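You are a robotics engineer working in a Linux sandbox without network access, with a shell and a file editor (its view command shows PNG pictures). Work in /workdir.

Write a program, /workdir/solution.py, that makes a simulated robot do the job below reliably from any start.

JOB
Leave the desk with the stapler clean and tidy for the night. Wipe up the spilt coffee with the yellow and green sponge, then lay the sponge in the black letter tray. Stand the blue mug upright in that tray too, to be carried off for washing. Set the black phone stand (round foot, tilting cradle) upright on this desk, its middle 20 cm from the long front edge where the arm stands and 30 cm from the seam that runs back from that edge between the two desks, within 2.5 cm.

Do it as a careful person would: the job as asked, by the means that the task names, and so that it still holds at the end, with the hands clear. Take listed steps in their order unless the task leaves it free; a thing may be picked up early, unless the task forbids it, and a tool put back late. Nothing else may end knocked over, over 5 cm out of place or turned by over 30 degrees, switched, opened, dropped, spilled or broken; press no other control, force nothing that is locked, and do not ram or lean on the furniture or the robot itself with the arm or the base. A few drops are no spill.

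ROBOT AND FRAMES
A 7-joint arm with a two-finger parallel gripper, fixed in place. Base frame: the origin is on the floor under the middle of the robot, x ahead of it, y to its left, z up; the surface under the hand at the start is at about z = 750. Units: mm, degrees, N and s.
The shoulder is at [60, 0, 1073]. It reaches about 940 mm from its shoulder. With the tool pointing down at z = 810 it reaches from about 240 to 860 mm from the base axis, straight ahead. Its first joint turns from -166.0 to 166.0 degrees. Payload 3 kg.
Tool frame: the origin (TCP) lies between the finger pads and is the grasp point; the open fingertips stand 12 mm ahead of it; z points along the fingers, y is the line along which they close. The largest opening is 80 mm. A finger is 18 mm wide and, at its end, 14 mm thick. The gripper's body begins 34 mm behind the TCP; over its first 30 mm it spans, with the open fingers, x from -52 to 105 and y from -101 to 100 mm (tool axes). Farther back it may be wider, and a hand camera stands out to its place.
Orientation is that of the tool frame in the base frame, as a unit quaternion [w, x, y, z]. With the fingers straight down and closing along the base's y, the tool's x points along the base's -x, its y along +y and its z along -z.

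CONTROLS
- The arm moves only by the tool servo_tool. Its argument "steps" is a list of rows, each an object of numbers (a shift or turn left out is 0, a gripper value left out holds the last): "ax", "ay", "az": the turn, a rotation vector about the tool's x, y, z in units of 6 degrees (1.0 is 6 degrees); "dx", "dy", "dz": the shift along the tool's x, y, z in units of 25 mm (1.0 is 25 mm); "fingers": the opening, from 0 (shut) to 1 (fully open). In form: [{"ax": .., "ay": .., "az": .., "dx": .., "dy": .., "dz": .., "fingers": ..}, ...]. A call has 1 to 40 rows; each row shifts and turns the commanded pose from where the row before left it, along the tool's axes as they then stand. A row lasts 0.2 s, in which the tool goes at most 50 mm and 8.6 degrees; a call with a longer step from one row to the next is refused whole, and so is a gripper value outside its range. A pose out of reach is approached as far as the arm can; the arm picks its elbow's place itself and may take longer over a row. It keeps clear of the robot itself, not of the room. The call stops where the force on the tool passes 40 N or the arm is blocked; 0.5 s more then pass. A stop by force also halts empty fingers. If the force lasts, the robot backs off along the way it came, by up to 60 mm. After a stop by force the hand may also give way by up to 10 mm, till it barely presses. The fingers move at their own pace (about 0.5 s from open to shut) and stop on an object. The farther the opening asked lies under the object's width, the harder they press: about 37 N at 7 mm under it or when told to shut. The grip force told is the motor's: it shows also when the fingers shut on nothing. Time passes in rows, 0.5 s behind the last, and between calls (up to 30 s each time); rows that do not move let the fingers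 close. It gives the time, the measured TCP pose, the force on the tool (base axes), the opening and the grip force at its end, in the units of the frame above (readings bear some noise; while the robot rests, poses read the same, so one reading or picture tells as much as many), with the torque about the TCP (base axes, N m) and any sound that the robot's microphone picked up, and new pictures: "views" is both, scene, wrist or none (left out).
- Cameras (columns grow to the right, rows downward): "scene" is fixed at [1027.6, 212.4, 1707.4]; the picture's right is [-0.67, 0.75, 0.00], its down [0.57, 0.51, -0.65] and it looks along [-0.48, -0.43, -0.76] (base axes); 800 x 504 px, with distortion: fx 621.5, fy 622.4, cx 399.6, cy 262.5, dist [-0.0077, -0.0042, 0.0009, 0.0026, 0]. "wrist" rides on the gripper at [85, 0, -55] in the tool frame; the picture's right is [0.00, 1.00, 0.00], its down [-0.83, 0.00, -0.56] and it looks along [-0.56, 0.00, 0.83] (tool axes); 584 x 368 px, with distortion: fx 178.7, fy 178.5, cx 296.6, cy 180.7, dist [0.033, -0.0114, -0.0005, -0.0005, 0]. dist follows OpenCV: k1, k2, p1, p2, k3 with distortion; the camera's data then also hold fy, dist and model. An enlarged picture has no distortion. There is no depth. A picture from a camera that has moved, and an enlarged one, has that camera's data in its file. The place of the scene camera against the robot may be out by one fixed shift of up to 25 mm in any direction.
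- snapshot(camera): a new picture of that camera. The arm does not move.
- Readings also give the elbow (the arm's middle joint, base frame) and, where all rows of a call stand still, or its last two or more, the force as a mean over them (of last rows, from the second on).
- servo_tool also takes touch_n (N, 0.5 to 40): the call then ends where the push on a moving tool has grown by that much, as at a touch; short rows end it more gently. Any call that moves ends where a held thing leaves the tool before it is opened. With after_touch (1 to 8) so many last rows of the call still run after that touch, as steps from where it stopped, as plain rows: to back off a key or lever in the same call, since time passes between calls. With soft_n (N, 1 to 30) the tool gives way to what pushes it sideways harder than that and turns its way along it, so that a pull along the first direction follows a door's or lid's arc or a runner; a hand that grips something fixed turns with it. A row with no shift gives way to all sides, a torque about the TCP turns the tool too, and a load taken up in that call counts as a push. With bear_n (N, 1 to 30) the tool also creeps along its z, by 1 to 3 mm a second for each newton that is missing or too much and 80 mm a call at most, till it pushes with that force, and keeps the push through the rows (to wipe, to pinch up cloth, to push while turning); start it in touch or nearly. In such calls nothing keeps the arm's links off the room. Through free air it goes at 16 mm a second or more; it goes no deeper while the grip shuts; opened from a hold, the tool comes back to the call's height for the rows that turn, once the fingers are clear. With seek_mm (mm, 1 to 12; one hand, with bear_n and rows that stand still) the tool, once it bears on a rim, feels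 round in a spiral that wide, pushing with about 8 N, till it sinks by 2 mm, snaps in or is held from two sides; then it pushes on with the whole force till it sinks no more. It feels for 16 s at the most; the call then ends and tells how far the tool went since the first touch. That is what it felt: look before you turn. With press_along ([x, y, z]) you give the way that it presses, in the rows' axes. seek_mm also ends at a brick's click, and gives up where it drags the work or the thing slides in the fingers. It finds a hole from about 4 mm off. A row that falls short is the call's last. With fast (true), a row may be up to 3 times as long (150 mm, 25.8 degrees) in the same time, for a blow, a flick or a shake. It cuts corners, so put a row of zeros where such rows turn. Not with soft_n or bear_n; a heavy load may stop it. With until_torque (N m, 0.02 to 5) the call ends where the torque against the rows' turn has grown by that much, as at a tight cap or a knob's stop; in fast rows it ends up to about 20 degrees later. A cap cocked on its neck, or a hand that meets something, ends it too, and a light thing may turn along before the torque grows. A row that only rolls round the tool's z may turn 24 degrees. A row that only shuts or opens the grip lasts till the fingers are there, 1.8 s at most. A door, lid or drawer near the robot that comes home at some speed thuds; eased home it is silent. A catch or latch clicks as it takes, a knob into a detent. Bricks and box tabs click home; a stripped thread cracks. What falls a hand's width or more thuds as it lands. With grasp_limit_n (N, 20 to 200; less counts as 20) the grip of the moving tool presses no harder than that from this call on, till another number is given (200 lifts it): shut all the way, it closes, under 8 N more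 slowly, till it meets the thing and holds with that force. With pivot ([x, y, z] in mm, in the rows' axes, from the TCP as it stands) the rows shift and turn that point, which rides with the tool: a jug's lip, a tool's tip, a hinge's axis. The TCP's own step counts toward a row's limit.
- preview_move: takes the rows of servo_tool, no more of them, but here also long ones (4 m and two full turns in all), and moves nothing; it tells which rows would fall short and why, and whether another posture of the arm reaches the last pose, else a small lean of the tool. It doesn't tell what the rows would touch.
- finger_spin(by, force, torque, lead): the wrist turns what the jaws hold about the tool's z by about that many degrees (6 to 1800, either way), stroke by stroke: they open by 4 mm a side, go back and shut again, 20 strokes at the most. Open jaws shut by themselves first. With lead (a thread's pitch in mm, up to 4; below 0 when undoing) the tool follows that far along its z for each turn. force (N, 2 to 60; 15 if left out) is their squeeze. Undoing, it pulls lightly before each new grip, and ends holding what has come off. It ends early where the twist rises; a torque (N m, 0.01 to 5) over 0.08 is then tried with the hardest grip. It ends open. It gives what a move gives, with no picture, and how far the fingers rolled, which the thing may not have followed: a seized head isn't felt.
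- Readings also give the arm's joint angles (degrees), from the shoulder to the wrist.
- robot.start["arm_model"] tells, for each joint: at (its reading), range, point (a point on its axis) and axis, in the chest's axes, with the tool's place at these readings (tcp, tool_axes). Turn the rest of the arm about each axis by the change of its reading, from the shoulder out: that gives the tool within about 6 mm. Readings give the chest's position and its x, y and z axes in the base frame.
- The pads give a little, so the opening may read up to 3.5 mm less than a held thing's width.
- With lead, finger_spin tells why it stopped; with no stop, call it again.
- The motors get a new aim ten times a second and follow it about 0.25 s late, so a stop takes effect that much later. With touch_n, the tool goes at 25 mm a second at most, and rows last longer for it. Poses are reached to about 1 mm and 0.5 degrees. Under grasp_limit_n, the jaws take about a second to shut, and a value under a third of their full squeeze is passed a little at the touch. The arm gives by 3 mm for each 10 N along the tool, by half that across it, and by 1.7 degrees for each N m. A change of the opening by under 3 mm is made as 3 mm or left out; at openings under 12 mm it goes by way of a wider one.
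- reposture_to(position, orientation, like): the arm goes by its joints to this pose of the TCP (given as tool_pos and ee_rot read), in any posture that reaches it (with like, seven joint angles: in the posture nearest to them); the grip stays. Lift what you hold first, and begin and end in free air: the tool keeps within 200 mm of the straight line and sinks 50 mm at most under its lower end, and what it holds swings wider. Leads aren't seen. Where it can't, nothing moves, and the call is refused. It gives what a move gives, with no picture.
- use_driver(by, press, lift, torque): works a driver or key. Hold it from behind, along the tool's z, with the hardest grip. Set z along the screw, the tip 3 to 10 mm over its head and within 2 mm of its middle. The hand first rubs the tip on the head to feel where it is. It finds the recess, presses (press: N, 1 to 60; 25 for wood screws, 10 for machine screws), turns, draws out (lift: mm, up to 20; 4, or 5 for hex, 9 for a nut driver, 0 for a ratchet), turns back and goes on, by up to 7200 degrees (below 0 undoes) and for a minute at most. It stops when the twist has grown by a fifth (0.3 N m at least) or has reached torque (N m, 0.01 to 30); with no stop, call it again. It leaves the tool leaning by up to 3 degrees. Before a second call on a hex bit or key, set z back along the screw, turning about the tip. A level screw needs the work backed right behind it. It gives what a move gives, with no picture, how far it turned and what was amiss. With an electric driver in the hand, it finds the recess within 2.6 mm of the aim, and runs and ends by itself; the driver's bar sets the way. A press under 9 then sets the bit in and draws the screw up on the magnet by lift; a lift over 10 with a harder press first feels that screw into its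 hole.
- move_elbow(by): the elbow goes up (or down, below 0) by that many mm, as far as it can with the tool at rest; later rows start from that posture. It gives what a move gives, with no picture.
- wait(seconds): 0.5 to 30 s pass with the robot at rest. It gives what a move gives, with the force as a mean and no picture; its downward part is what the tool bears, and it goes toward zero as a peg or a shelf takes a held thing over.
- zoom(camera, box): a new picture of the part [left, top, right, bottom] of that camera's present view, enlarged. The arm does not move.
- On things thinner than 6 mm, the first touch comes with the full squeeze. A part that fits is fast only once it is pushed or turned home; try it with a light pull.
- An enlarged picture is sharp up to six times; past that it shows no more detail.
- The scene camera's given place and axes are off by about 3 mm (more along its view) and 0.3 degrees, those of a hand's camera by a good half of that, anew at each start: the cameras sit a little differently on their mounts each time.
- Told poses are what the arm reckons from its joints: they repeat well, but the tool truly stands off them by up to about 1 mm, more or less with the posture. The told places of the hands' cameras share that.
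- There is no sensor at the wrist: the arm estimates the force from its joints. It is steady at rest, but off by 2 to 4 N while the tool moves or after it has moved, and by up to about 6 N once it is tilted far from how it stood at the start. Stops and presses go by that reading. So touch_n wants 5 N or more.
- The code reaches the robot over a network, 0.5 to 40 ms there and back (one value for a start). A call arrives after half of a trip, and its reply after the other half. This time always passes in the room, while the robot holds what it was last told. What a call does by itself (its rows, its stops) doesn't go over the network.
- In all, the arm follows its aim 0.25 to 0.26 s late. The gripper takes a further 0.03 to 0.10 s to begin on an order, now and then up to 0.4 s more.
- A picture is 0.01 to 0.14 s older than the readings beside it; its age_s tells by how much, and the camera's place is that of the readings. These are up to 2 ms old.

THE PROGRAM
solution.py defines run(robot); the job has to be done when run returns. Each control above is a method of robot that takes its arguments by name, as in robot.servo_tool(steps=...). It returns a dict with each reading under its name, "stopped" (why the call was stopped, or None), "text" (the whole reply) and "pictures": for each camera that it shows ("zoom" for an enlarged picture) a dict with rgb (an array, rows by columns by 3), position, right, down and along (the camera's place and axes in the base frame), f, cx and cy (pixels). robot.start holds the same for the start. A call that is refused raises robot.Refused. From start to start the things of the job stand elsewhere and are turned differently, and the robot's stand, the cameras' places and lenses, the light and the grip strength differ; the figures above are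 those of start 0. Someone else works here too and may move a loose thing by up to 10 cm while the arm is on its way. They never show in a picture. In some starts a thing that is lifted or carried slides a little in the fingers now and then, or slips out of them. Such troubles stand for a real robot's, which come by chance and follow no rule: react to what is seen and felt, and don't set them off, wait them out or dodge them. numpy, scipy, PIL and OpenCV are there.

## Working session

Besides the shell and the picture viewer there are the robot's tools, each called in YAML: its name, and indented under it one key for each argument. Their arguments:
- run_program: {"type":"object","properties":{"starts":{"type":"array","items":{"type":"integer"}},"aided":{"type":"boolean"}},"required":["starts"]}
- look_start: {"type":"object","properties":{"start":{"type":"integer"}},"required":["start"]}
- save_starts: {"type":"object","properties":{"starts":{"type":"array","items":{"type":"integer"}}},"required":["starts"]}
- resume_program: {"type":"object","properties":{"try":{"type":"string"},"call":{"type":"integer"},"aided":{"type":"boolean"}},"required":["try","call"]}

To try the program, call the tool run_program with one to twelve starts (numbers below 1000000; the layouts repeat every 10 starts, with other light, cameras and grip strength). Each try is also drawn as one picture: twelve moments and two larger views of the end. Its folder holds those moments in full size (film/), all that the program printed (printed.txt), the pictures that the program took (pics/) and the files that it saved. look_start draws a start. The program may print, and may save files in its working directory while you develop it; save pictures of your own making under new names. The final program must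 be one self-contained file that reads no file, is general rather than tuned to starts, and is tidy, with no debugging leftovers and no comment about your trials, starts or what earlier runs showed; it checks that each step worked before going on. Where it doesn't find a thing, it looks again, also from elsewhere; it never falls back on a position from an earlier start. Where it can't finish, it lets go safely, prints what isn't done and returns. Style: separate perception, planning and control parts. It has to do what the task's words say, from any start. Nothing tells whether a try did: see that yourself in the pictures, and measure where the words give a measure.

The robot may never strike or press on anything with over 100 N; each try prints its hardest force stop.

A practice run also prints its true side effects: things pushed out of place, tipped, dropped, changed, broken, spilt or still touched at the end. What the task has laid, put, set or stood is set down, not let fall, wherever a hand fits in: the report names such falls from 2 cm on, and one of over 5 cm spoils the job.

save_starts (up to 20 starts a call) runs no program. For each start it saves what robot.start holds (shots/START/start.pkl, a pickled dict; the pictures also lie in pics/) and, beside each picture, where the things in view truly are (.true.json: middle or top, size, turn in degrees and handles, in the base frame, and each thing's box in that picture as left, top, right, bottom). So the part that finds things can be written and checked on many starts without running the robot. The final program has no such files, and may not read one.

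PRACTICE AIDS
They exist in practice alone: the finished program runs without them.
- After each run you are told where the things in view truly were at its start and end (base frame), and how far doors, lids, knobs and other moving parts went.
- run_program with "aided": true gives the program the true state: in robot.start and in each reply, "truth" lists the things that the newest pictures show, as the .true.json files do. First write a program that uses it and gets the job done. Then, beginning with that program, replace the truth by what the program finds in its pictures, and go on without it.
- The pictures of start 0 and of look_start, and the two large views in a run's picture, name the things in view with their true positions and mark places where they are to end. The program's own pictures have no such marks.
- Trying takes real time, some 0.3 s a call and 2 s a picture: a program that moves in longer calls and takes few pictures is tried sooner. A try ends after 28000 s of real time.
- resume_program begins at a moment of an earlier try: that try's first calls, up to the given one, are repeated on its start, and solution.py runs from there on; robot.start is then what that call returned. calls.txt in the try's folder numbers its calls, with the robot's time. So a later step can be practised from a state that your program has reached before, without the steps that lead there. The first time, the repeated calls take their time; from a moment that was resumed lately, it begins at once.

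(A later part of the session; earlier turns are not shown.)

```bash
cd /workdir/dev && cat src/50_job.py; cat devwrap.py; cat /workdir/runs/034_start189/printed.txt
```

```text
# ======================================================================================
# The job
# ======================================================================================

TRIES = 8
HEIGHT_IN_TRAY = 48.0
WIPE_PRESS = 2.0
WIPE_ROUNDS = 4
CLEAN_BROWNNESS = 0.05
UPRIGHT_LEAN = 8.0

# How a thing is looked at: the camera's height, the width shown, the camera's offsets (side,
# back), the match that settles it and the least match that counts.
Inspection = namedtuple("Inspection", "height width offsets sure fair")
INSPECTIONS = {
    SPONGE: Inspection(280.0, 300.0, [(0.0, 30.0)], 0.8, 0.72),
    MUG: Inspection(300.0, 300.0, [(-80.0, 110.0), (80.0, 110.0)], 0.75, 0.66),
    TRAY: Inspection(420.0, 600.0, [(0.0, 60.0)], 0.76, 0.68),
    STAND: Inspection(280.0, 280.0, [(-60.0, 70.0), (60.0, 70.0), (60.0, 190.0), (-60.0, 190.0)], 0.82, 0.74)}

Step = namedtuple("Step", "name do holds")


class Scout:
    """Moves the hand about, and keeps the model of the room true to what its camera sees."""

    def __init__(self, arm):
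        self.arm = arm
        self.room = None
        self.doubted = set()   # things that may have been moved
        self.upset = set()     # things that may no longer stand upright
        self.leeway = dict.fromkeys(KINDS, 1.0)

    def travel(self, end):
        route = plan_route(self.room, self.arm.tool, end, self.arm.opening, self.arm.load)
        if route is None:
            raise Setback("there is no free way")
        self.arm.sweep(route[1:])

    def move_to_view(self, target, height, **offsets):
        if self.arm.is_wound_up and not self.arm.load:
            with contextlib.suppress(Setback):
                self.move_high_up(azimuth(self.arm.tool))
            self.arm.unwind()
        viewpoint = plan_viewpoint(self.room, target, height, self.arm.body, **offsets)
        if viewpoint is None:
            raise Setback("there is no place to look from")
        self.travel(viewpoint)

    def move_high_up(self, facing):
        if self.room:
            self.travel(high_viewpoint(facing))
        else:
            self.arm.rise(1120.0, 35.0)
            self.arm.sweep(between(self.arm.tool, high_viewpoint(facing), 35.0)[1:])

    def view_from_high_up(self, facing):
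        self.move_high_up(facing)
        return self.arm.look()

    def overview(self):
        targets = self.room.desk.point(300.0, (300.0, 600.0, 950.0))
        return [self.view_from_high_up(facing) for facing in heading(targets - SHOULDER)]

    def find_landmark(self):
        """A point on the right desk, which is the one that bears the sponge and the mug."""
        facing = azimuth(self.arm.tool)
        for swing in (None, 0.0, -45.0, 45.0, -90.0, 90.0):
            view = self.arm.look_from_room() if swing is None else self.view_from_high_up(facing + swing)
            landmarks = [point for kind in (SPONGE, MUG)
                         for point in patches([view], kind.tint, DESK_Z + 30.0, 1500.0)[:1]
                         if np.linalg.norm(point - SHOULDER) < 1100.0]
            if landmarks:
                return np.mean(landmarks, 0)
        raise Setback("neither the sponge nor the mug is to be seen")

    def survey(self):
        """Finds the desk and all that stands on it."""
        self.room = None
        self.arm.set_fingers(FULL_OPENING)
        inside, views = self.find_landmark(), []
        for swing in (35.0, 5.0, -25.0, 65.0, -55.0):
            views.append(self.view_from_high_up(heading(inside - SHOULDER) + swing))
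            offset = camera_offset(views, self.arm.tool, self.arm.opening) if len(views) >= 3 else None
            if offset is not None:
                self.arm.camera_offset = self.arm.camera_offset + offset
                for view in views:
                    view.position = view.position + view.axes @ offset
                break
        desk = find_desk(views, inside)
        if desk is None:
            raise Setback("the desk's edge and seam are not to be seen")
        self.room = Room(desk)
        self.arm.least_white = 0.75 * np.median([view.white for view in views])
        for kind in KINDS:
            with contextlib.suppress(Setback):
                self.locate(kind, views)
        with contextlib.suppress(Setback):
            self.locate_spill(views)

    def locate_spill(self, views):
        spill = find_spill(views, self.room.desk)
        if spill is not None:
            close_views = []
            for side in (-60.0, 60.0):
                self.move_to_view(spill.mean(0), 280.0, side=side, back=30.0)
                close_views.append(self.arm.look())
            spill = find_spill(close_views, self.room.desk)
        if spill is None:
            raise Setback("the spill is not to be seen")
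        self.room.spill = spill

    def isolate(self, view, kind, spot):
        """The view less the other things that could hide this one, or pass for it."""
        if kind.tint == "black":
            return view.without(self.room.lookalikes, self.room.parts_of_others(kind), radius=22.0)
        others = self.room.others(kind)
        return view.without(others[view.nearer(others, spot)])

    def likely_spots(self, kind, views, near=None):
        """Where the views show something of the thing's colour and size on the desk."""
        def area(points):
            on_desk = self.room.desk.holds(points, -30.0 if kind.tint != "black" else 5.0)
            return on_desk & (near is None or np.linalg.norm((points - near)[..., :2], axis=-1) < 140.0)

        if kind.tint != "black":
            return [spot for spot in patches(views, kind.tint, DESK_Z + kind.height / 2, 600.0) if area(spot)][:3]
        views = [self.isolate(view, kind, near) for view in views]
        if kind is TRAY:
            return black_spots(views, area, 110.0, 200.0, DESK_Z + 20.0)
        return black_spots(views, area, 22.0, 110.0 if near is None else 20.0, DESK_Z + 8.0)

    def inspect(self, kind, spot):
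        """Looks closely round a spot. Gives the best sighting of the thing there, if any, and the views."""
        inspection, target, views = INSPECTIONS[kind], np.array([spot[0], spot[1], DESK_Z + 20.0]), []
        for side, back in inspection.offsets:
            self.move_to_view(target, inspection.height, side=side, back=back)
            views.append(self.arm.look_closer(target - 25.0 * self.room.desk.inward, inspection.width))
        spots = self.likely_spots(kind, views, target)
        if not spots:
            return None, views
        level = DESK_Z if kind is TRAY else self.room.level_under(spots[0])
        isolated = [self.isolate(view, kind, spots[0]) for view in views]
        if kind in self.upset:
            sighting = fit_fallen(kind, isolated, spots[:3], level, self.room.clutter)
        else:
            sighting = fit_resting(kind, isolated, spots, shift(0.0, 0.0, level))
        return sighting if sighting.seen > 0.35 and sighting.match > inspection.fair else None, views

    def locate(self, kind, views=None):
        """Finds a thing where it was last seen, or else wherever the desk shows its like."""
        room, found, doubted = self.room, [], kind in self.doubted
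        self.doubted.discard(kind)

        def spots():
            if kind in room.things:
                yield kind.middle(room.things[kind])
            yield from self.likely_spots(kind, views or self.overview())[:4]

        for spot in spots():
            sighting, close_views = self.inspect(kind, spot)
            if sighting and np.linalg.norm((kind.middle(sighting.pose) - spot)[:2]) > 60.0:
                sighting, close_views = self.inspect(kind, kind.middle(sighting.pose))
            if sighting:
                found.append((sighting, close_views))
                if sighting.match > INSPECTIONS[kind].sure:
                    break
        if not found:
            self.upset |= {kind} & set(room.things)
            raise Setback(f"the {kind.name} is not to be found")
        sighting, close_views = max(found, key=lambda entry: entry[0].match)
        before, room.things[kind] = room.things.get(kind), sighting.pose
        if doubted and distance(sighting.pose, before) < 6.0:
            self.leeway[kind] *= 2.5
        if kind is STAND:
            self.map_round_stand(close_views, first_time=before is None)
        return sighting.pose

    def map_round_stand(self, views, first_time):
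        """The stand is among other things and near the partition, so these are measured closely."""
        room, middle = self.room, STAND.middle(self.room.things[STAND])
        if first_time:
            spots = np.reshape(self.likely_spots(STAND, views, middle), (-1, 3))
            room.lookalikes = spots[np.linalg.norm((spots - middle)[:, :2], axis=1) > 58.0] + 8.0 * UP
        room.desk.depth = measure_depth(views, room.desk)
        bare_views = [view.without(parts=room.parts_of_others(None) + [room.desk.partition()]) for view in views]
        room.map_clutter(raised_points(bare_views, middle), middle)

    def past_load(self, view):
        load = self.arm.load
        return view.without(apply(self.arm.tool @ load.hold, load.kind.points), radius=7.0) if load else view

    def check_surroundings(self, view, kinds=KINDS):
        """Makes sure that the things near the hand still are where they were seen."""
        view = self.past_load(view)
        for kind, pose in self.room.things.items():
            away = distance(pose, self.arm.tool) - kind.radius
            if kind in kinds and away < 150.0:
                clear_view = unobstructed(view, kind, pose, self.room.solids(kind))
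                if has_moved(kind, clear_view, pose, self.leeway[kind] * max(1.0, away / 40.0)):
                    self.doubted.add(kind)
        if self.doubted:
            names = " and ".join(f"the {kind.name}" for kind in KINDS if kind in self.doubted)
            raise Setback(f"{names} may have been moved")


class Job:
    """The steps of the job, the checks on them, and the handling that they share."""

    def __init__(self, robot):
        self.arm = Arm(robot)
        self.scout = Scout(self.arm)
        self.failed_grips = {kind: [] for kind in KINDS}

    @property
    def room(self):
        return self.scout.room

    # ---- Handling ----------------------------------------------------------------------

    def pick_up(self, kind):
        """Takes a thing in such a grip that it can be set down where it belongs, or at least on
        its way there. Gives those places, and whether they are the final ones."""
        arm, scout = self.arm, self.scout
        for other in KINDS:
            if other is not kind and (other in scout.doubted or (other is TRAY and kind is not STAND)):
                scout.locate(other)
        pose = scout.locate(kind)
        plan = plan_transfer(self.room, kind, self.failed_grips[kind])
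        if plan is None:
            raise Setback(f"there is no way to take the {kind.name}")
        grip, places, final = plan
        grasp = levelled(pose @ grip.tool)
        arm.set_fingers(grip.opening)
        entry = moved(grasp, grip.depth * pose[:3, 2])
        scout.travel(hover_over(kind, pose, entry))
        scout.check_surroundings(arm.look())
        self.close_on(kind, grip, entry, grasp)
        arm.follow(plan_lift(self.room, arm.load, arm.opening, arm.tool), 8.0)
        self.update_hold(arm.look())
        return places, final

    def close_on(self, kind, grip, entry, grasp):
        """Brings the open fingers round a thing and shuts them on it."""
        arm = self.arm
        self.scout.upset.add(kind)
        for pose in (entry, grasp) if distance(entry, grasp) > 3.0 else (grasp,):
            if arm.feel_down(pose, 7.0) and arm.misses(pose, 4.0, 3.0):
                self.failed_grips[kind].append(grip)
                raise Setback(f"the hand met something on its way to the {kind.name}")
        if lean_of(self.room.things[kind]) < UPRIGHT_LEAN:
            self.scout.check_surroundings(arm.look(), [kind])
        arm.set_fingers(grip.closed)
        if abs(arm.opening - grip.width) > 5.0 or not arm.is_gripping:
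            self.failed_grips[kind].append(grip)
            arm.set_fingers(grip.opening)
            raise Setback(f"the fingers did not get the {kind.name}")
        arm.load = Load(kind, grip.hold)
        del self.room.things[kind]

    def update_hold(self, view):
        """Measures how a rigid thing now sits between the fingers, unless clutter confuses the
        picture; tells whether it has slid."""
        arm, (kind, hold) = self.arm, self.arm.load
        pose = arm.tool @ hold
        if kind is SPONGE or (kind is STAND and self.room.is_cluttered(place(pose))):
            return False
        sighting = fit_held(kind, unobstructed(view, kind, pose, self.room.solids(kind)), arm.tool, hold)
        slid = np.linalg.norm(place(sighting.pose) - place(pose)) > 5.0 or angle_between(sighting.pose, pose) > 5.0
        if slid and sighting.match > 0.8 and sighting.seen > 0.5 and sighting.gain > 0.04:
            arm.load = Load(kind, inverse(arm.tool) @ sighting.pose)
            return True
        return False

    def set_down(self, places, watchful=True):
        """Carries the load to the best of the places, lowers it till it stands, and lets go."""
        arm, kind = self.arm, self.arm.load.kind
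        for _ in range(3):
            plan = plan_release(self.room, arm.load, self.opening_to_let_go(), places, arm.tool)
            if plan is None:
                raise Setback(f"there is no place for the {kind.name}")
            release = plan[1]
            in_tray = self.room.in_tray(place(release @ arm.load.hold))
            self.scout.travel(moved(release, (HEIGHT_IN_TRAY if in_tray else CARRY_HEIGHT) * UP))
            view = arm.look()
            if not self.update_hold(view):
                break
        if watchful:
            self.scout.check_surroundings(view)
        if not arm.feel_down(moved(release, -12.0 * UP)):
            raise Setback(f"the {kind.name} found nothing to stand on")
        if place(arm.tool)[2] - place(release)[2] > 20.0:
            self.scout.doubted |= {TRAY} & set(self.room.things)
            raise Setback(f"the {kind.name} met something on its way down")
        if lean_of(arm.tool @ arm.load.hold) < UPRIGHT_LEAN:
            self.scout.upset.discard(kind)
        self.let_go()

    def opening_to_let_go(self):
        return FULL_OPENING if self.arm.load.kind is SPONGE else min(self.arm.opening + 30.0, FULL_OPENING)

    def let_go(self):
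        arm, kind = self.arm, self.arm.load.kind
        pose = arm.tool @ arm.load.hold
        arm.set_fingers(self.opening_to_let_go())
        arm.load = None
        self.room.things[kind] = pose = kind.resting(pose, self.room.level_under(kind.middle(pose)))
        arm.rise(place(hover_over(kind, pose, arm.tool))[2])

    def free_hand(self):
        """After a setback: sets down what the hand still holds, and lifts the hand clear."""
        arm = self.arm
        if arm.load and arm.is_gripping:
            try:
                kind, pose = arm.load.kind, arm.tool @ arm.load.hold
                arm.rise(place(arm.tool)[2] + 10.0)
                self.set_down(spare_places(self.room, kind, [np.eye(4), pose]), watchful=False)
            except Setback:
                if arm.load and arm.is_gripping:
                    arm.feel_down(moved(arm.tool, (DESK_Z - place(arm.tool)[2]) * UP))
        if arm.load:
            self.let_go()
        arm.rise(DESK_Z + 140.0)

    # ---- The steps and their checks ----------------------------------------------------

    def wipe_up(self):
        arm = self.arm
        if not len(self.room.spill):
            self.scout.locate_spill(self.scout.overview())
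        self.pick_up(SPONGE)
        strokes = plan_wipe(self.room, arm.load, arm.opening, arm.tool)
        if strokes is None:
            raise Setback("there is no room to wipe")
        self.scout.travel(moved(strokes[0], CARRY_HEIGHT * UP))
        self.scout.check_surroundings(arm.look())
        for _ in range(WIPE_ROUNDS):
            if not arm.feel_down(moved(strokes[0], -10.0 * UP)):
                raise Setback("the sponge did not meet the desk")
            pressed = moved(strokes, (place(arm.tool)[2] - WIPE_PRESS - place(strokes[0])[2]) * UP)
            if lowest(pressed[0], np.vstack(fingers(arm.opening))) < DESK_Z + 2.5:
                raise Setback("the sponge has slid up between the fingers")
            arm.follow(pressed, 16.0)
            arm.rise(place(arm.tool)[2] + 12.0)
            strokes = strokes[::-1]

    def desk_is_clean(self):
        spill = self.room.spill
        self.scout.move_to_view(spill.mean(0), 185.0, back=20.0, aim=24.0)
        brownness, seen = coffee_left(self.scout.past_load(self.arm.look()), spill)
        return brownness < CLEAN_BROWNNESS and seen + self.room.share_covered(spill) > 0.8

    def put_away(self, kind):
        for _ in range(3):
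            places, final = (final_places(self.room, kind), True) if self.arm.load else self.pick_up(kind)
            self.set_down(places)
            if final:
                return

    def is_in_tray(self, kind):
        if self.arm.load:
            return False
        self.scout.locate(TRAY)
        pose = self.scout.locate(kind)
        return self.room.in_tray(apply(pose, kind.corners)) and (kind is SPONGE or lean_of(pose) < UPRIGHT_LEAN)

    def stand_is_in_place(self):
        pose, goal = self.scout.locate(STAND), self.room.desk.point(GOAL_FROM_EDGE, GOAL_FROM_SEAM)
        return np.linalg.norm(place(pose) - goal) < GOAL_TOLERANCE / 2 and lean_of(pose) < UPRIGHT_LEAN

    def steps(self):
        steps = [Step("wipe up the coffee", self.wipe_up, self.desk_is_clean)]
        steps += [Step(f"put the {kind.name} in the tray", functools.partial(self.put_away, kind),
                       functools.partial(self.is_in_tray, kind)) for kind in (SPONGE, MUG)]
        return steps + [Step("set the phone stand at its place", functools.partial(self.put_away, STAND),
                             self.stand_is_in_place)]

    def attempt(self, step, done=False):
        """Does a step, unless it is done, till its check passes; tells whether that came about."""
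        for _ in range(TRIES):
            try:
                if not done:
                    step.do()
                if step.holds():
                    return True
                raise Setback("its check failed")
            except Setback as setback:
                print(f"Setback in trying to {step.name}: {setback}.")
                done = False
                with contextlib.suppress(Setback):
                    self.free_hand()
        return False

    def carry_out(self):
        """Does the job and then checks it all once more; gives the names of the steps left undone."""
        steps = self.steps()
        if not self.attempt(Step("survey the desk", self.scout.survey, lambda: True)):
            return [step.name for step in steps]
        done = [self.attempt(step) for step in steps]
        done = [worked and self.attempt(step, done=True) for step, worked in zip(steps, done)]
        with contextlib.suppress(Setback):
            self.free_hand()
            self.scout.move_high_up(azimuth(self.arm.tool))
        return [step.name for step, worked in zip(steps, done) if not worked]


def run(robot):
    undone = Job(robot).carry_out()
    print("Not done: " + "; ".join(undone) + "." if undone else "The desk is clean and tidy.")


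# ---- development wrapper ----
import pickle, time, traceback, sys, io
np.set_printoptions(precision=1, suppress=True, linewidth=200)
_LOG=open('log.txt','w'); _PICS=[]; _CNT=[0]; _ROB=[None]; _JOB=[None]; _TRUTH={}
def yaw_of(pose): return heading(pose[..., :3, 0])
def _log(*a):
    print('[%3d %5.1f]'%(_CNT[0],_ROB[0].clock),*a,file=_LOG); _LOG.flush()
def _ps(p):
    return '(%.1f %.1f %.1f y%.0f l%.0f)'%(*place(p),yaw_of(p),lean_of(p))
def _ts(p):
    return '(%.1f %.1f %.1f tw%.0f t%.0f)'%(*place(p),twist(p),tilt_of(p))
class _Proxy:
    def __init__(s,r): s.r=r; s.start=r.start; s.Refused=r.Refused; s.clock=0.; s.rel=None; s.last=r.start; s.note(r.start)
    def note(s,out):
        for t in out.get('truth',[]) or []:
            c=t.get('centre'); n=t['name']
            if c is None or (_JOB[0] and _JOB[0].arm.load and _JOB[0].arm.load.kind.name==n) or n not in('sponge','mug','phone stand','letter tray','stapler','phone clamp','camera ball head'): continue
            key=np.array(list(c)+[t.get('yaw') or 0,t.get('tilt') or 0],float)
            if n not in _TRUTH: _TRUTH[n]=key
            if np.abs(_TRUTH[n]-key).max()>1.5 and _ROB[0]: _log('      TRUTH',n,key.astype(int).tolist()); _TRUTH[n]=key
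    def __getattr__(s,name):
        f=getattr(s.r,name)
        def call(**kw):
            out=f(**kw); _CNT[0]+=1; s.clock=out.get('clock',s.clock)
            if name=='reposture_to': _log('   REPOSTURE',np.round(kw['like']).astype(int).tolist(),np.round(out['joint angles']).astype(int).tolist(),out['stopped'] or '')
            if name=='servo_tool':
                s.last=out
                _log('   servo',len(kw['steps']),{k:v for k,v in kw.items() if k not in('steps','press_along')} or '',np.round(out['tool_pos']).astype(int).tolist()[:2],out['tool_pos'][2],'F',np.round(out['wrist_force']).astype(int).tolist(),'w',out['width'],out['finger_force'],'q',np.round(out['joint angles']).astype(int).tolist(),(out['stopped'] or '').replace('the force on the tool changed by as much as was asked','TOUCH')[:110],out.get('sound') or '')
                if 'sound' in out['text'].lower() or 'hear' in out['text'].lower(): _log('   TEXT',out['text'][:400].replace('\n',' | '))
            if name=='preview_move' and out.get('would fall short'): _log('   preview',str(out.get('would fall short'))[:200])
            for k,p in (out.get('pictures') or {}).items():
                a=_JOB[0].arm
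                _PICS.append(dict(p,call=_CNT[0],cam=k,T=a.tool,offset=a.camera_offset,width=a.opening,load=a.load and (a.load.kind.name,a.load.hold),truth=out.get('truth'),rgb=cv2.imencode('.jpg',np.ascontiguousarray(p['rgb']),[1,97])[1]))
            s.note(out)
            ld=_JOB[0].arm.load
            if ld and name=='servo_tool':
                for t in out.get('truth') or []:
                    if t['name']==ld.kind.name and ld.kind is not SPONGE:
                        T=shift(*np.array(out['tool_pos'],float)); T[:3,:3]=Rotation.from_quat(np.roll(out['ee_rot'],-1)).as_matrix()
                        rel=apply(inverse(T),np.array([t['centre']],float))[0]
                        if s.rel is None or np.abs(rel-s.rel).max()>3: _log('      REL' if s.rel is None else '      SLID',rel,t.get('tilt')); s.rel=rel
            if not ld: s.rel=None
            return out
        return call
def _wrap_fn(name,fmt):
    f=globals()[name]
    def g(*a,**k):
        t=time.process_time(); r=f(*a,**k); _log(' ',name,fmt(a,r),'%.1fs'%(time.process_time()-t)); return r
    globals()[name]=g
_sg=lambda a,r:'%s %s m%.2f s%.2f g%.2f'%(a[0].name,_ps(r.pose),r.match,r.seen,r.gain)
_wrap_fn('fit_resting',_sg)
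_wrap_fn('fit_leaning',_sg)
_wrap_fn('fit_fallen',_sg)
_wrap_fn('fit_near',lambda a,r:_sg(a,r)+' d%.1f'%distance(r.pose,a[2]))
def _held(a,r):
    d=inverse(a[2])@r.pose@inverse(a[3]); return _sg(a,r)+' dx%.1f dz%.1f rot%.1f'%(d[0,3],d[2,3],np.degrees(np.arctan2(d[0,2],d[0,0])))
_wrap_fn('fit_held',_held)
_wrap_fn('find_desk',lambda a,r:r and (r.corner,'yaw %.2f depth %.1f'%(r.yaw,r.depth)))
_wrap_fn('find_spill',lambda a,r:None if r is None else (r.mean(0),len(r)*4))
_wrap_fn('coffee_left',lambda a,r:'%.3f %.2f'%r)
_wrap_fn('raised_points',lambda a,r:len(r))
def _pt(a,r):
    if not r: return a[1].name+' NONE'
    g=r[0]; T=levelled(a[0].things[a[1]]@g.tool)
    return a[1].name+' op%.0f width%.0f %s clear %.0f desk %.0f reach %.0f final %s'%(g.opening,g.width,_ts(T),a[0].gauge(body_points(g.opening),a[1])(T),desk_margin(T,g.opening),reach_margin(T),r[2])
_wrap_fn('plan_transfer',_pt)
def _route(a,r):
    if r is None: return None
    low=lowest(r,body_points(a[3],a[4]))-750
    return 'n%d len%.0f low %s'%(len(r),np.linalg.norm(np.diff(place(r),axis=0),axis=1).sum(),np.round(low[::3]).astype(int).tolist())
_pr=plan_route
def plan_route(*a):
    t=time.process_time(); r=_pr(*a)
    if a[4] or r is None: _log('  route',_route(a,r),'%.1fs'%(time.process_time()-t))
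    return r
_wrap_fn('plan_lift',lambda a,r:place(r[0])-place(a[3]))
_wrap_fn('camera_offset',lambda a,r:r)
_wrap_fn('measure_depth',lambda a,r:'%.1f'%r)
_wrap_fn('plan_wipe',lambda a,r:None if r is None else (len(r),_ts(r[0])))
def _wrap_m(C,name):
    f=getattr(C,name)
    def g(self,*a,**k):
        _log(name.upper(),*[x.name for x in a if isinstance(x,Kind)])
        try: return f(self,*a,**k)
        except Setback as e:
            if not hasattr(e,'seen'): e.seen=1; _log('!! SETBACK',e)
            raise
    g.__name__=name; setattr(C,name,g)
for _C in (Job,Scout):
    for _n in [n for n in vars(_C) if n in ('survey','locate','pick_up','set_down','free_hand','wipe_up','overview','desk_is_clean','is_in_tray','stand_is_in_place','let_go','right')]: _wrap_m(_C,_n)
_init=Job.__init__
def _init2(self,r): _init(self,r); _JOB[0]=self
Job.__init__=_init2
_run=run
def run(robot):
    p=_Proxy(robot); _ROB[0]=p; t=time.time()
    try: _run(p)
    except Exception: _log(traceback.format_exc()); print(traceback.format_exc()[-600:])
    finally:
        j=_JOB[0]; R=j.room
        pickle.dump(dict(pics=_PICS,start=robot.start,spill=R and R.spill,desk=R and vars(R.desk),things=R and {k.name:v for k,v in R.things.items()},lookalikes=R and R.lookalikes,clutter=R and R.clutter),open('dev.pkl','wb'))
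        _log('END real %.0f s'%(time.time()-t))
The desk is clean and tidy.
```

```bash
cd /workdir/dev && cat src/10_geometry.py; sed -n 330,470p src/20_perception.py
```

```text
"""Tidy the desk: wipe up the coffee, put the sponge and the mug in the letter tray, and
set the phone stand at its place.

The file has five parts: geometry and shapes, perception (pictures to poses), planning
(poses to grasps, places and paths), control (paths to robot calls) and the job itself.
Lengths are in mm and angles in degrees. A pose is a 4 x 4 matrix in the base frame.
"""
import contextlib
import copy
import functools
import itertools
from collections import namedtuple

import cv2
import numpy as np
from scipy.sparse import csr_matrix
from scipy.sparse.csgraph import dijkstra
from scipy.spatial import ConvexHull, cKDTree
from scipy.spatial.transform import Rotation

DESK_Z = 750.0
DESK_LENGTH = 1200.0
GOAL_FROM_EDGE = 200.0
GOAL_FROM_SEAM = 300.0
GOAL_TOLERANCE = 25.0


class Setback(Exception):
    """A step went wrong in a way that another try may mend."""


# ======================================================================================
# Geometry and shapes
# ======================================================================================

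UP = np.array([0.0, 0.0, 1.0])


def wrap(angle, low=-180.0):
    return (angle - low) % 360.0 + low


def heading(vector):
    """Direction of a vector seen from above."""
    return np.degrees(np.arctan2(vector[..., 1], vector[..., 0]))


def direction(angle):
    """Level unit vector with this heading."""
    a = np.radians(angle)
    return np.stack([np.cos(a), np.sin(a), np.zeros_like(a)], -1)


def shift(x, y, z):
    """Pose of a pure shift. Like turn(), it takes arrays and gives a stack of poses."""
    offset = np.stack(np.broadcast_arrays(x, y, z), -1)
    pose = np.tile(np.eye(4), offset.shape[:-1] + (1, 1))
    pose[..., :3, 3] = offset
    return pose


def turn(axis, angle):
    """Pose of a pure turn about the axis 'x', 'y' or 'z'."""
    a = np.radians(angle)
    i, j = {"x": (1, 2), "y": (2, 0), "z": (0, 1)}[axis]
    pose = np.tile(np.eye(4), np.shape(a) + (1, 1))
    pose[..., i, i] = pose[..., j, j] = np.cos(a)
    pose[..., j, i] = np.sin(a)
    pose[..., i, j] = -np.sin(a)
    return pose


def standing(x, y, z, yaw):
    """Pose of an upright thing."""
    return shift(x, y, z) @ turn("z", yaw)


def moved(pose, offset):
    """The pose, shifted along the base axes."""
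    pose = pose.copy()
    pose[..., :3, 3] += offset
    return pose


def place(pose):
    return pose[..., :3, 3]


def lean_of(pose):
    """Angle between a thing's own up and the true up."""
    return np.degrees(np.arccos(np.clip(pose[..., 2, 2], -1.0, 1.0)))


def apply(pose, points):
    """Points of the pose's frame, in the base frame."""
    return points @ np.swapaxes(pose[..., :3, :3], -1, -2) + pose[..., None, :3, 3]


def inverse(pose):
    return np.linalg.inv(pose)


def distance(a, b):
    """Level distance between two poses."""
    return np.linalg.norm(place(a)[..., :2] - place(b)[..., :2], axis=-1)


def angle_between(a, b):
    return np.degrees(Rotation.from_matrix(a[:3, :3].T @ b[:3, :3]).magnitude())


def tool_pose(point, yaw, tilt):
    """Hand at a point with its camera looking toward the heading yaw. The fingers point
    down, swung toward that heading by tilt, and close along a level line."""
    point = np.asarray(point, float)
    return (standing(point[..., 0], point[..., 1], point[..., 2], yaw)
            @ turn("y", 180.0 - np.asarray(tilt, float)))


def tilt_of(tool):
    return np.degrees(np.arctan2(-tool[..., 2, 0], -tool[..., 2, 2]))


def levelled(tool):
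    """The nearest tool pose whose fingers close along a level line."""
    return tool_pose(place(tool), heading(tool[..., :3, 1]) - 90.0, tilt_of(tool))


def lowest(pose, points):
    return apply(pose, points)[..., 2].min(-1)


def combinations(*ranges):
    """Every combination of the ranges' values, as one flat array for each range."""
    return [grid.ravel().astype(float) for grid in np.meshgrid(*ranges, indexing="ij")]


def block(xs, ys, zs):
    """Corners of a box."""
    return np.array(list(itertools.product(xs, ys, zs)), float)


def ring(radius, z, count=28):
    return radius * direction(np.arange(count) * 360.0 / count) + z * UP


def rounded_outline(half_x, half_y, radius, z):
    angles = (np.arange(24) + 0.5) * 15.0
    rays = direction(angles)
    return np.sign(rays) * [half_x - radius, half_y - radius, 0.0] + radius * rays + z * UP


def surface_points(parts, spacing):
    """Points spread over the surfaces of convex parts."""
    points = []
    for corners in parts:
        for a, b, c in corners[ConvexHull(corners).simplices]:
            count = int(np.linalg.norm([b - a, c - a, c - b], axis=1).max() / spacing) + 1
            i, j = np.array(np.triu_indices(count + 1))[..., None] / count
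            points.append(a + (b - a) * i + (c - a) * (j - i))
    points = np.vstack(list(parts) + points)
    return points[np.unique(np.round(points / spacing), axis=0, return_index=True)[1]]


# A shape is a list of convex parts, each given by its corners. Things have their origin
# in the middle of their underside.

SPONGE_LENGTH, SPONGE_WIDTH, SPONGE_HEIGHT = 92.0, 63.0, 32.5
SPONGE_SHAPE = [np.vstack([rounded_outline(SPONGE_LENGTH / 2, SPONGE_WIDTH / 2, 8.0, z)
                           for z in (0.0, SPONGE_HEIGHT)])]

MUG_RADIUS, MUG_HEIGHT = 38.0, 95.0
MUG_HANDLE_LINE = [(38, 74), (50, 80), (64, 74), (72, 60), (70, 45), (63, 33), (52, 22), (38, 16)]
MUG_SHAPE = [np.vstack([ring(MUG_RADIUS - 2.0, 0.0), ring(MUG_RADIUS, 4.0), ring(MUG_RADIUS, MUG_HEIGHT - 1.0)])]
MUG_SHAPE += [np.vstack([block((x - 2.5, x + 2.5), (-5.5, 5.5), (z - 2.5, z + 2.5)) for x, z in ends])
              for ends in zip(MUG_HANDLE_LINE, MUG_HANDLE_LINE[1:])]
MUG_MOUTH, MUG_UNDERSIDE = ring(MUG_RADIUS - 0.5, MUG_HEIGHT), ring(MUG_RADIUS - 4.5, 0.0)

STAND_RADIUS, STAND_HEIGHT, STAND_PLATE_Y = 29.0, 62.5, 8.0
STAND_SHAPE = [np.vstack([ring(STAND_RADIUS, 0.0), ring(STAND_RADIUS, 4.0), ring(15.0, 11.0)]),   # foot
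               np.vstack([ring(7.0, 5.0, 8), ring(7.0, 22.0, 8)]),                               # neck
               block((-23.5, 23.5), (4.0, 11.8), (21.0, STAND_HEIGHT)),                          # back plate
               block((-23.5, 23.5), (-12.5, 11.8), (21.0, 26.0)),                                # shelf
               block((-23.5, 23.5), (-12.5, -8.9), (21.0, 33.5)),                                # lip
               block((22.0, 26.2), (7.5, 15.3), (25.5, 55.5)),                                   # side jaws
               block((-26.2, -22.0), (7.5, 15.3), (25.5, 55.5))]

TRAY_HALF_X, TRAY_HALF_Y, TRAY_HEIGHT, TRAY_LIP, TRAY_WALL, TRAY_FLOOR = 123.0, 169.0, 64.0, 11.0, 4.0, 4.0
TRAY_WALLS = [block(side * np.array(xs), ys, (0.0, height)) for side in (-1, 1) for xs, ys, height in (
    ((0.0, TRAY_HALF_X), (TRAY_HALF_Y - TRAY_WALL, TRAY_HALF_Y), TRAY_HEIGHT),                   # back
    ((TRAY_HALF_X - TRAY_WALL, TRAY_HALF_X), (-TRAY_HALF_Y, TRAY_HALF_Y), TRAY_HEIGHT),          # side
    ((99.0, TRAY_HALF_X), (-TRAY_HALF_Y, TRAY_WALL - TRAY_HALF_Y), TRAY_HEIGHT),                 # beside the opening
    ((0.0, 99.0), (-TRAY_HALF_Y, TRAY_WALL - TRAY_HALF_Y), TRAY_LIP))]                           # below the opening
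TRAY_SHAPE = [block((-TRAY_HALF_X, TRAY_HALF_X), (-TRAY_HALF_Y, TRAY_HALF_Y), (0.0, TRAY_FLOOR))] + TRAY_WALLS


class Kind:
    """A thing's shape and colour. holes are the outlines, on its top or underside, of what lacks
    that colour. It looks the same again after the turn `turns`. Each of its topples is a heading
    of its own and the angle by which it falls that way."""

    def __init__(self, name, tint, parts, points, holes=(), turns=360.0, topples=()):
        self.name, self.tint, self.parts, self.points, self.holes = name, tint, parts, points, holes
        self.turns, self.topples = turns, topples
        self.corners = np.vstack(parts)
        self.radius, self.height = np.linalg.norm(self.corners[:, :2], axis=1).max(), self.corners[:, 2].max()

    def middle(self, pose):
        return place(pose @ shift(0.0, 0.0, self.height / 2))

    def resting(self, pose, level):
        """The pose, raised or lowered till the thing touches the level."""
        return moved(pose, (level - lowest(pose, self.corners))[..., None] * UP)

    def centred(self, pose):
        """The pose, with the thing's middle over the origin and its lowest point at height zero."""
        return self.resting(moved(pose, -self.middle(pose)), 0.0)

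    def tipped(self, side, angle):
        return self.centred(turn("y", angle) @ turn("z", -side))


SPONGE = Kind("sponge", "green or yellow", SPONGE_SHAPE, surface_points(SPONGE_SHAPE, 6.0), turns=180.0,
              topples=[(90.0, 90.0)])
MUG = Kind("mug", "blue", MUG_SHAPE, surface_points(MUG_SHAPE, 6.0), holes=[MUG_MOUTH, MUG_UNDERSIDE],
           topples=[(64.0, 90.0), (-64.0, 90.0)])
STAND = Kind("phone stand", "black", STAND_SHAPE, surface_points(STAND_SHAPE, 4.0),
             topples=[(90.0, 105.0), (-90.0, 117.0), (0.0, 93.0), (180.0, 93.0)])
TRAY = Kind("tray", "black", TRAY_SHAPE, surface_points(TRAY_WALLS, 5.0))
KINDS = (TRAY, SPONGE, MUG, STAND)

PARTITION_HEIGHT = 228.0
PARTITION_BEFORE_SEAM = 6.0
CHAIRS_FROM_EDGE, CHAIRS_TOP = 90.0, 900.0

SHOULDER = np.array([60.0, 0.0, 1073.0])
UPPER_ARM, FOREARM, FOREARM_CRANK, WRIST_OFFSET, WRIST_TO_TCP = 326.6, 392.8, 12.1, 88.0, 207.0
CAMERA_AT = np.array([85.0, 0.0, -55.0])
CAMERA_SLANT = 34.2
CAMERA = shift(*CAMERA_AT) @ turn("y", -CAMERA_SLANT) @ turn("z", 90.0)
PAD_MIDDLE = np.array([1.8, 4.0, 1.0])   # of a finger pad's outline, from the pad's face
FULL_OPENING = 80.0

# The hand, in the tool frame.
PALM = np.vstack([block((-19.0, 19.0), (-101.0, 101.0), (-34.0,)), block((-30.0, 30.0), (-103.0, 103.0), (-100.0,))])
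HAND = [PALM,
        block((-52.0, -31.0), (-17.0, 17.0), (-81.0, -43.0)),                                         # plug
        apply(CAMERA, block((-12.5, 12.5), (-12.5, 12.5), (-24.0, 0.0))),
        apply(shift(90.0, 0.0, -66.0) @ turn("y", -24.0), block((-70.0, 0.0), (-5.0, 5.0), (-5.0, 5.0)))]  # stalk
WRIST = [block((-32.0, 32.0), (-105.0, 105.0), (-130.0, -100.0)),
         np.vstack([ring(52.0, z, 12) for z in (-260.0, -105.0)])]
HAND_CORNERS = np.vstack(HAND + WRIST)
HAND_POINTS = np.vstack([surface_points(HAND, 9.0), surface_points(WRIST, 25.0)])


def fingers(opening):
    half, parts = opening / 2, []
    for side in (-1, 1):
        parts.append(block((-9.5, 9.5), (side * half, side * (half + 14.5)), (-9.0, 12.0)))
        parts.append(np.vstack([block((-9.5, 9.5), (side * (half + 2.0), side * (half + 16.0)), (-9.0,)),
                                block((-11.0, 11.0), (side * (half + 8.0), side * (half + 28.0)), (-34.0,))]))
    return parts
    fine = [climb(score, values, np.array(steps) / 2.0) for _, values in sorted(rough, key=lambda found: found[0])[-3:]]
    top, best = max(fine, key=lambda found: found[0])
    within, around, seen, whole = areas(best)
    gain = top - score(groups[0][0])
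    return Sighting(make_pose(*best), within / max(seen + around, 1.0), seen / max(whole, 1.0), gain)


def fit_resting(kind, views, spots, rest):
    """The thing near one of the spots and turned any way; rest is its pose at the origin."""
    def make_pose(x, y, yaw):
        return standing(x, y, 0.0, yaw) @ rest

    spots = np.atleast_2d(spots)[:, :2]
    yaws = np.arange(0.0, kind.turns, 20.0)
    steps = (4.0 + kind.radius / 15.0, 4.0 + kind.radius / 15.0, 10.0)
    first = fit(kind, views, make_pose, [[(x, y, yaw) for yaw in yaws] for x, y in spots], steps,
                50.0 + np.abs(spots - spots.mean(0)).max())
    x, y, _ = place(first.pose @ inverse(rest))
    return fit(kind, views, make_pose, [[(x, y, yaw)] for yaw in yaws], steps, 40.0)


def fit_leaning(kind, views, pose, level):
    """The thing near this pose, leaning any way with its lowest point on the level."""
    def make_pose(dx, dy, yaw, pitch, roll):
        about_middle = turn("z", yaw) @ turn("y", pitch) @ turn("x", roll) @ shift(*-middle)
        return kind.resting(moved(about_middle @ pose, middle + (dx, dy, 0.0)), level)

    middle = kind.middle(pose)
    guesses = [(0.0, 0.0, 0.0, pitch, roll) for pitch, roll in ((0, 0), (20, 0), (-20, 0), (0, 20), (0, -20))]
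    return fit(kind, views, make_pose, [[guess] for guess in guesses], (4.0, 4.0, 8.0, 8.0, 8.0), 40.0)


def fit_fallen(kind, views, spots, level, solids):
    """The thing near one of the spots: standing, toppled, or leaning on one of the solids."""
    rests = [np.eye(4)] + [kind.tipped(*topple) for topple in kind.topples]
    rough = [fit_resting(kind, views, spots, moved(rest, level * UP)).pose for rest in rests]
    likely = max((fit_near(kind, views, pose) for pose in rough), key=lambda sighting: sighting.match)
    views = [unobstructed(view, kind, likely.pose, solids) for view in views]
    resting = max((fit_near(kind, views, pose) for pose in rough), key=lambda sighting: sighting.match)
    leaning = max((fit_leaning(kind, views, pose, level) for pose in rough), key=lambda sighting: sighting.match)
    return leaning if leaning.match > resting.match + 0.03 else resting


def fit_near(kind, views, pose):
    """The thing on the same level as this pose, and only a little shifted or turned."""
    x, y, _ = place(pose)
    return fit(kind, views, lambda dx, dy, yaw: standing(x + dx, y + dy, 0.0, yaw) @ shift(-x, -y, 0.0) @ pose,
               [[(0.0, 0.0, 0.0)]], (4.0, 4.0, 6.0), 40.0)


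def has_moved(kind, view, pose, leeway):
    """Whether the view shows that the thing has left this pose. A leeway over 1 asks for plainer signs."""
    sighting = fit_near(kind, [view], pose)
    elsewhere = distance(sighting.pose, pose) > leeway * max(9.0, kind.radius / 8.0) and sighting.gain > 0.09
    return sighting.seen > 0.3 and (sighting.match < 0.5 / leeway or elsewhere)


def fit_held(kind, view, tool, hold):
    """The thing between the fingers, where it can slide along the pads and turn between them."""
    return fit(kind, [view], lambda x, z, angle: tool @ shift(x, 0.0, z) @ turn("y", angle) @ hold,
               [[(0.0, 0.0, 0.0)]], (2.0, 2.0, 3.0), 40.0)


def unobstructed(view, kind, pose, solids):
    """The view less the solids that hide the thing or, beside it, could pass for a black thing."""
    before = view.nearer(solids, kind.middle(pose))
    view = view.without(solids[before])
    if kind.tint == "black":
        outline = view.silhouette([apply(pose, part) for part in kind.parts])
        view.valid = np.where(outline, view.valid, view.without(solids[~before]).valid)
    return view


def patches(views, tint, z, smallest):
    """Middles of the patches of a tint on the level z that exceed the smallest area; largest first."""
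    grid = level_grid((0.0, 0.0), 1200.0, 4.0, z)
    found = []
    for view in views:
        mask = (view.sample(view.evidence(tint), grid) > 0.5).astype(np.uint8)
        count, labels = cv2.connectedComponents(cv2.morphologyEx(mask, cv2.MORPH_CLOSE, disc(5)))
        found += [(16.0 * (labels == label).sum(), grid[labels == label].mean(0)) for label in range(1, count)]
    return [point for area, point in sorted(found, key=lambda patch: -patch[0]) if area > smallest]


def black_spots(views, area, radius, apart, z):
    """Middles of the discs of this radius that are black in the views, blackest first.
    area tells which points of the level z are to be searched."""
    step = max(2.0, radius / 20.0)
    grid = level_grid(np.mean([view.position for view in views], 0), 1000.0, step, z)
    dark = blend(views, [view.evidence("black") for view in views], grid) * area(grid)
    kernel = disc(int(2 * radius / step) | 1).astype(np.float32)
    cover = cv2.filter2D(dark.astype(np.float32), -1, kernel / kernel.sum())
    spots = []
    while cover.max() > 0.4 and len(spots) < 16:
        spots.append(grid[np.unravel_index(cover.argmax(), cover.shape)])
        cover[np.linalg.norm(grid - spots[-1], axis=-1) < apart] = 0.0
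    return spots


def find_spill(views, desk):
    """Points that cover the largest brown patch on the desk, or None."""
    grid = level_grid(desk.point(desk.depth / 2, DESK_LENGTH / 2), 660.0, 2.0)
    stain = blend(views, [view.evidence("brown") for view in views], grid) * desk.holds(grid)
    count, labels, stats, _ = cv2.connectedComponentsWithStats(
        cv2.morphologyEx((stain > 0.3).astype(np.uint8), cv2.MORPH_CLOSE, disc(15)))
    if count < 2 or stats[1:, cv2.CC_STAT_AREA].max() * 4.0 < 500.0:
        return None
    return grid[labels == 1 + stats[1:, cv2.CC_STAT_AREA].argmax()]


def coffee_left(view, spill):
    """How much browner than the desk round it the worst part of the spill's place still is,
    and which share of that place the view shows."""
    grid = level_grid(spill.mean(0), 100.0, 2.0)
    away = cKDTree(spill).query(grid)[0]
    bare = view.valid * (1.0 - np.maximum.reduce([view.evidence(kind.tint) for kind in KINDS]))
    seen = view.sample(cv2.erode(bare, disc(5)), grid) > 0.7
    on, beside = seen & (away < 6.0), seen & (away > 12.0) & (away < 40.0)
    if not on.any() or not beside.any():
        return 0.0, 0.0
    brownness = view.sample(view.excess("r", "b"), grid)
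    brownness = blur((brownness - np.median(brownness[beside])) * seen, 2.0)
    return float(brownness[on].max()), on.sum() / (away < 6.0).sum()


def raised_points(views, centre, half=170.0):
    """Points on whatever rises from the desk round centre, by matching the views level by level."""
    details = []
    for view in views:
        level = np.log(view.grey + 0.1 * view.white) * view.valid
        fine, coarse = (blur(level, sigma) / np.maximum(blur(view.valid, sigma), 1e-3) for sigma in (2.0, 6.0))
        details.append(np.tanh((fine - coarse) / 0.03) * view.valid)
    heights = np.arange(-4.0, 100.0, 2.0)
    agreement = []
    for height in heights:
        grid = level_grid(centre, half, 1.5, DESK_Z + height)
        layers = np.array([view.sample(detail, grid) for view, detail in zip(views, details)])
        agreement.append(blur(layers.mean(0) ** 2, 3.5) / (blur((layers ** 2).mean(0), 3.5) + 0.018))
    grid[..., 2] = DESK_Z + heights[np.argmax(agreement, 0)]
    sure = (np.max(agreement, 0) > 0.72) & (grid[..., 2] > DESK_Z + 8.0)
    return grid[cv2.morphologyEx(sure.astype(np.uint8), cv2.MORPH_OPEN, disc(3)) > 0]
```

```bash
cd /workdir/dev && cat /workdir/runs/034_start189/pics/005_wrist.json; echo; head -14 /workdir/runs/034_start189/calls.txt | cut -c1-250; ls /workdir/runs/034_start183/pics | head -14; python3 - <<'E'
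import cv2,numpy as np
ims=[cv2.imread('/workdir/runs/034_start189/pics/%03d_wrist.png'%i) for i in (5,8,10)]
im=np.vstack([np.hstack(ims[:2]),np.hstack([ims[2],cv2.resize(cv2.imread('/workdir/runs/034_start189/pics/002_scene.png'),(584,368))])])
cv2.imwrite('t.png',cv2.resize(im,None,fx=1.5,fy=1.5,interpolation=cv2.INTER_CUBIC))
E
```

```text
{"position": [373.4, -96.5, 1255.7], "right": [0.2964, 0.955, -0.0014], "down": [0.89, -0.2757, 0.3631], "along": [0.3464, -0.1089, -0.9317], "f": 178.7, "cx": 296.6, "cy": 180.7, "fy": 178.5, "dist": [0.033, -0.0114, -0.0005, -0.0005, 0], "model": "radial", "age_s": 0.073}
1 0.7 s servo_tool
2 0.7 s snapshot
3 2.0 s servo_tool
4 4.3 s servo_tool
5 4.3 s snapshot
6 6.1 s servo_tool
7 6.1 s snapshot
8 8.0 s servo_tool
9 8.0 s snapshot
10 12.3 s servo_tool
11 13.0 s servo_tool
12 13.0 s zoom
13 16.5 s servo_tool
14 16.5 s zoom
000_scene.json
000_scene.png
000_wrist.json
000_wrist.png
002_scene.json
002_scene.png
006_wrist.json
006_wrist.png
008_wrist.json
008_wrist.png
010_wrist.json
010_wrist.png
013_zoom.json
013_zoom.png
```

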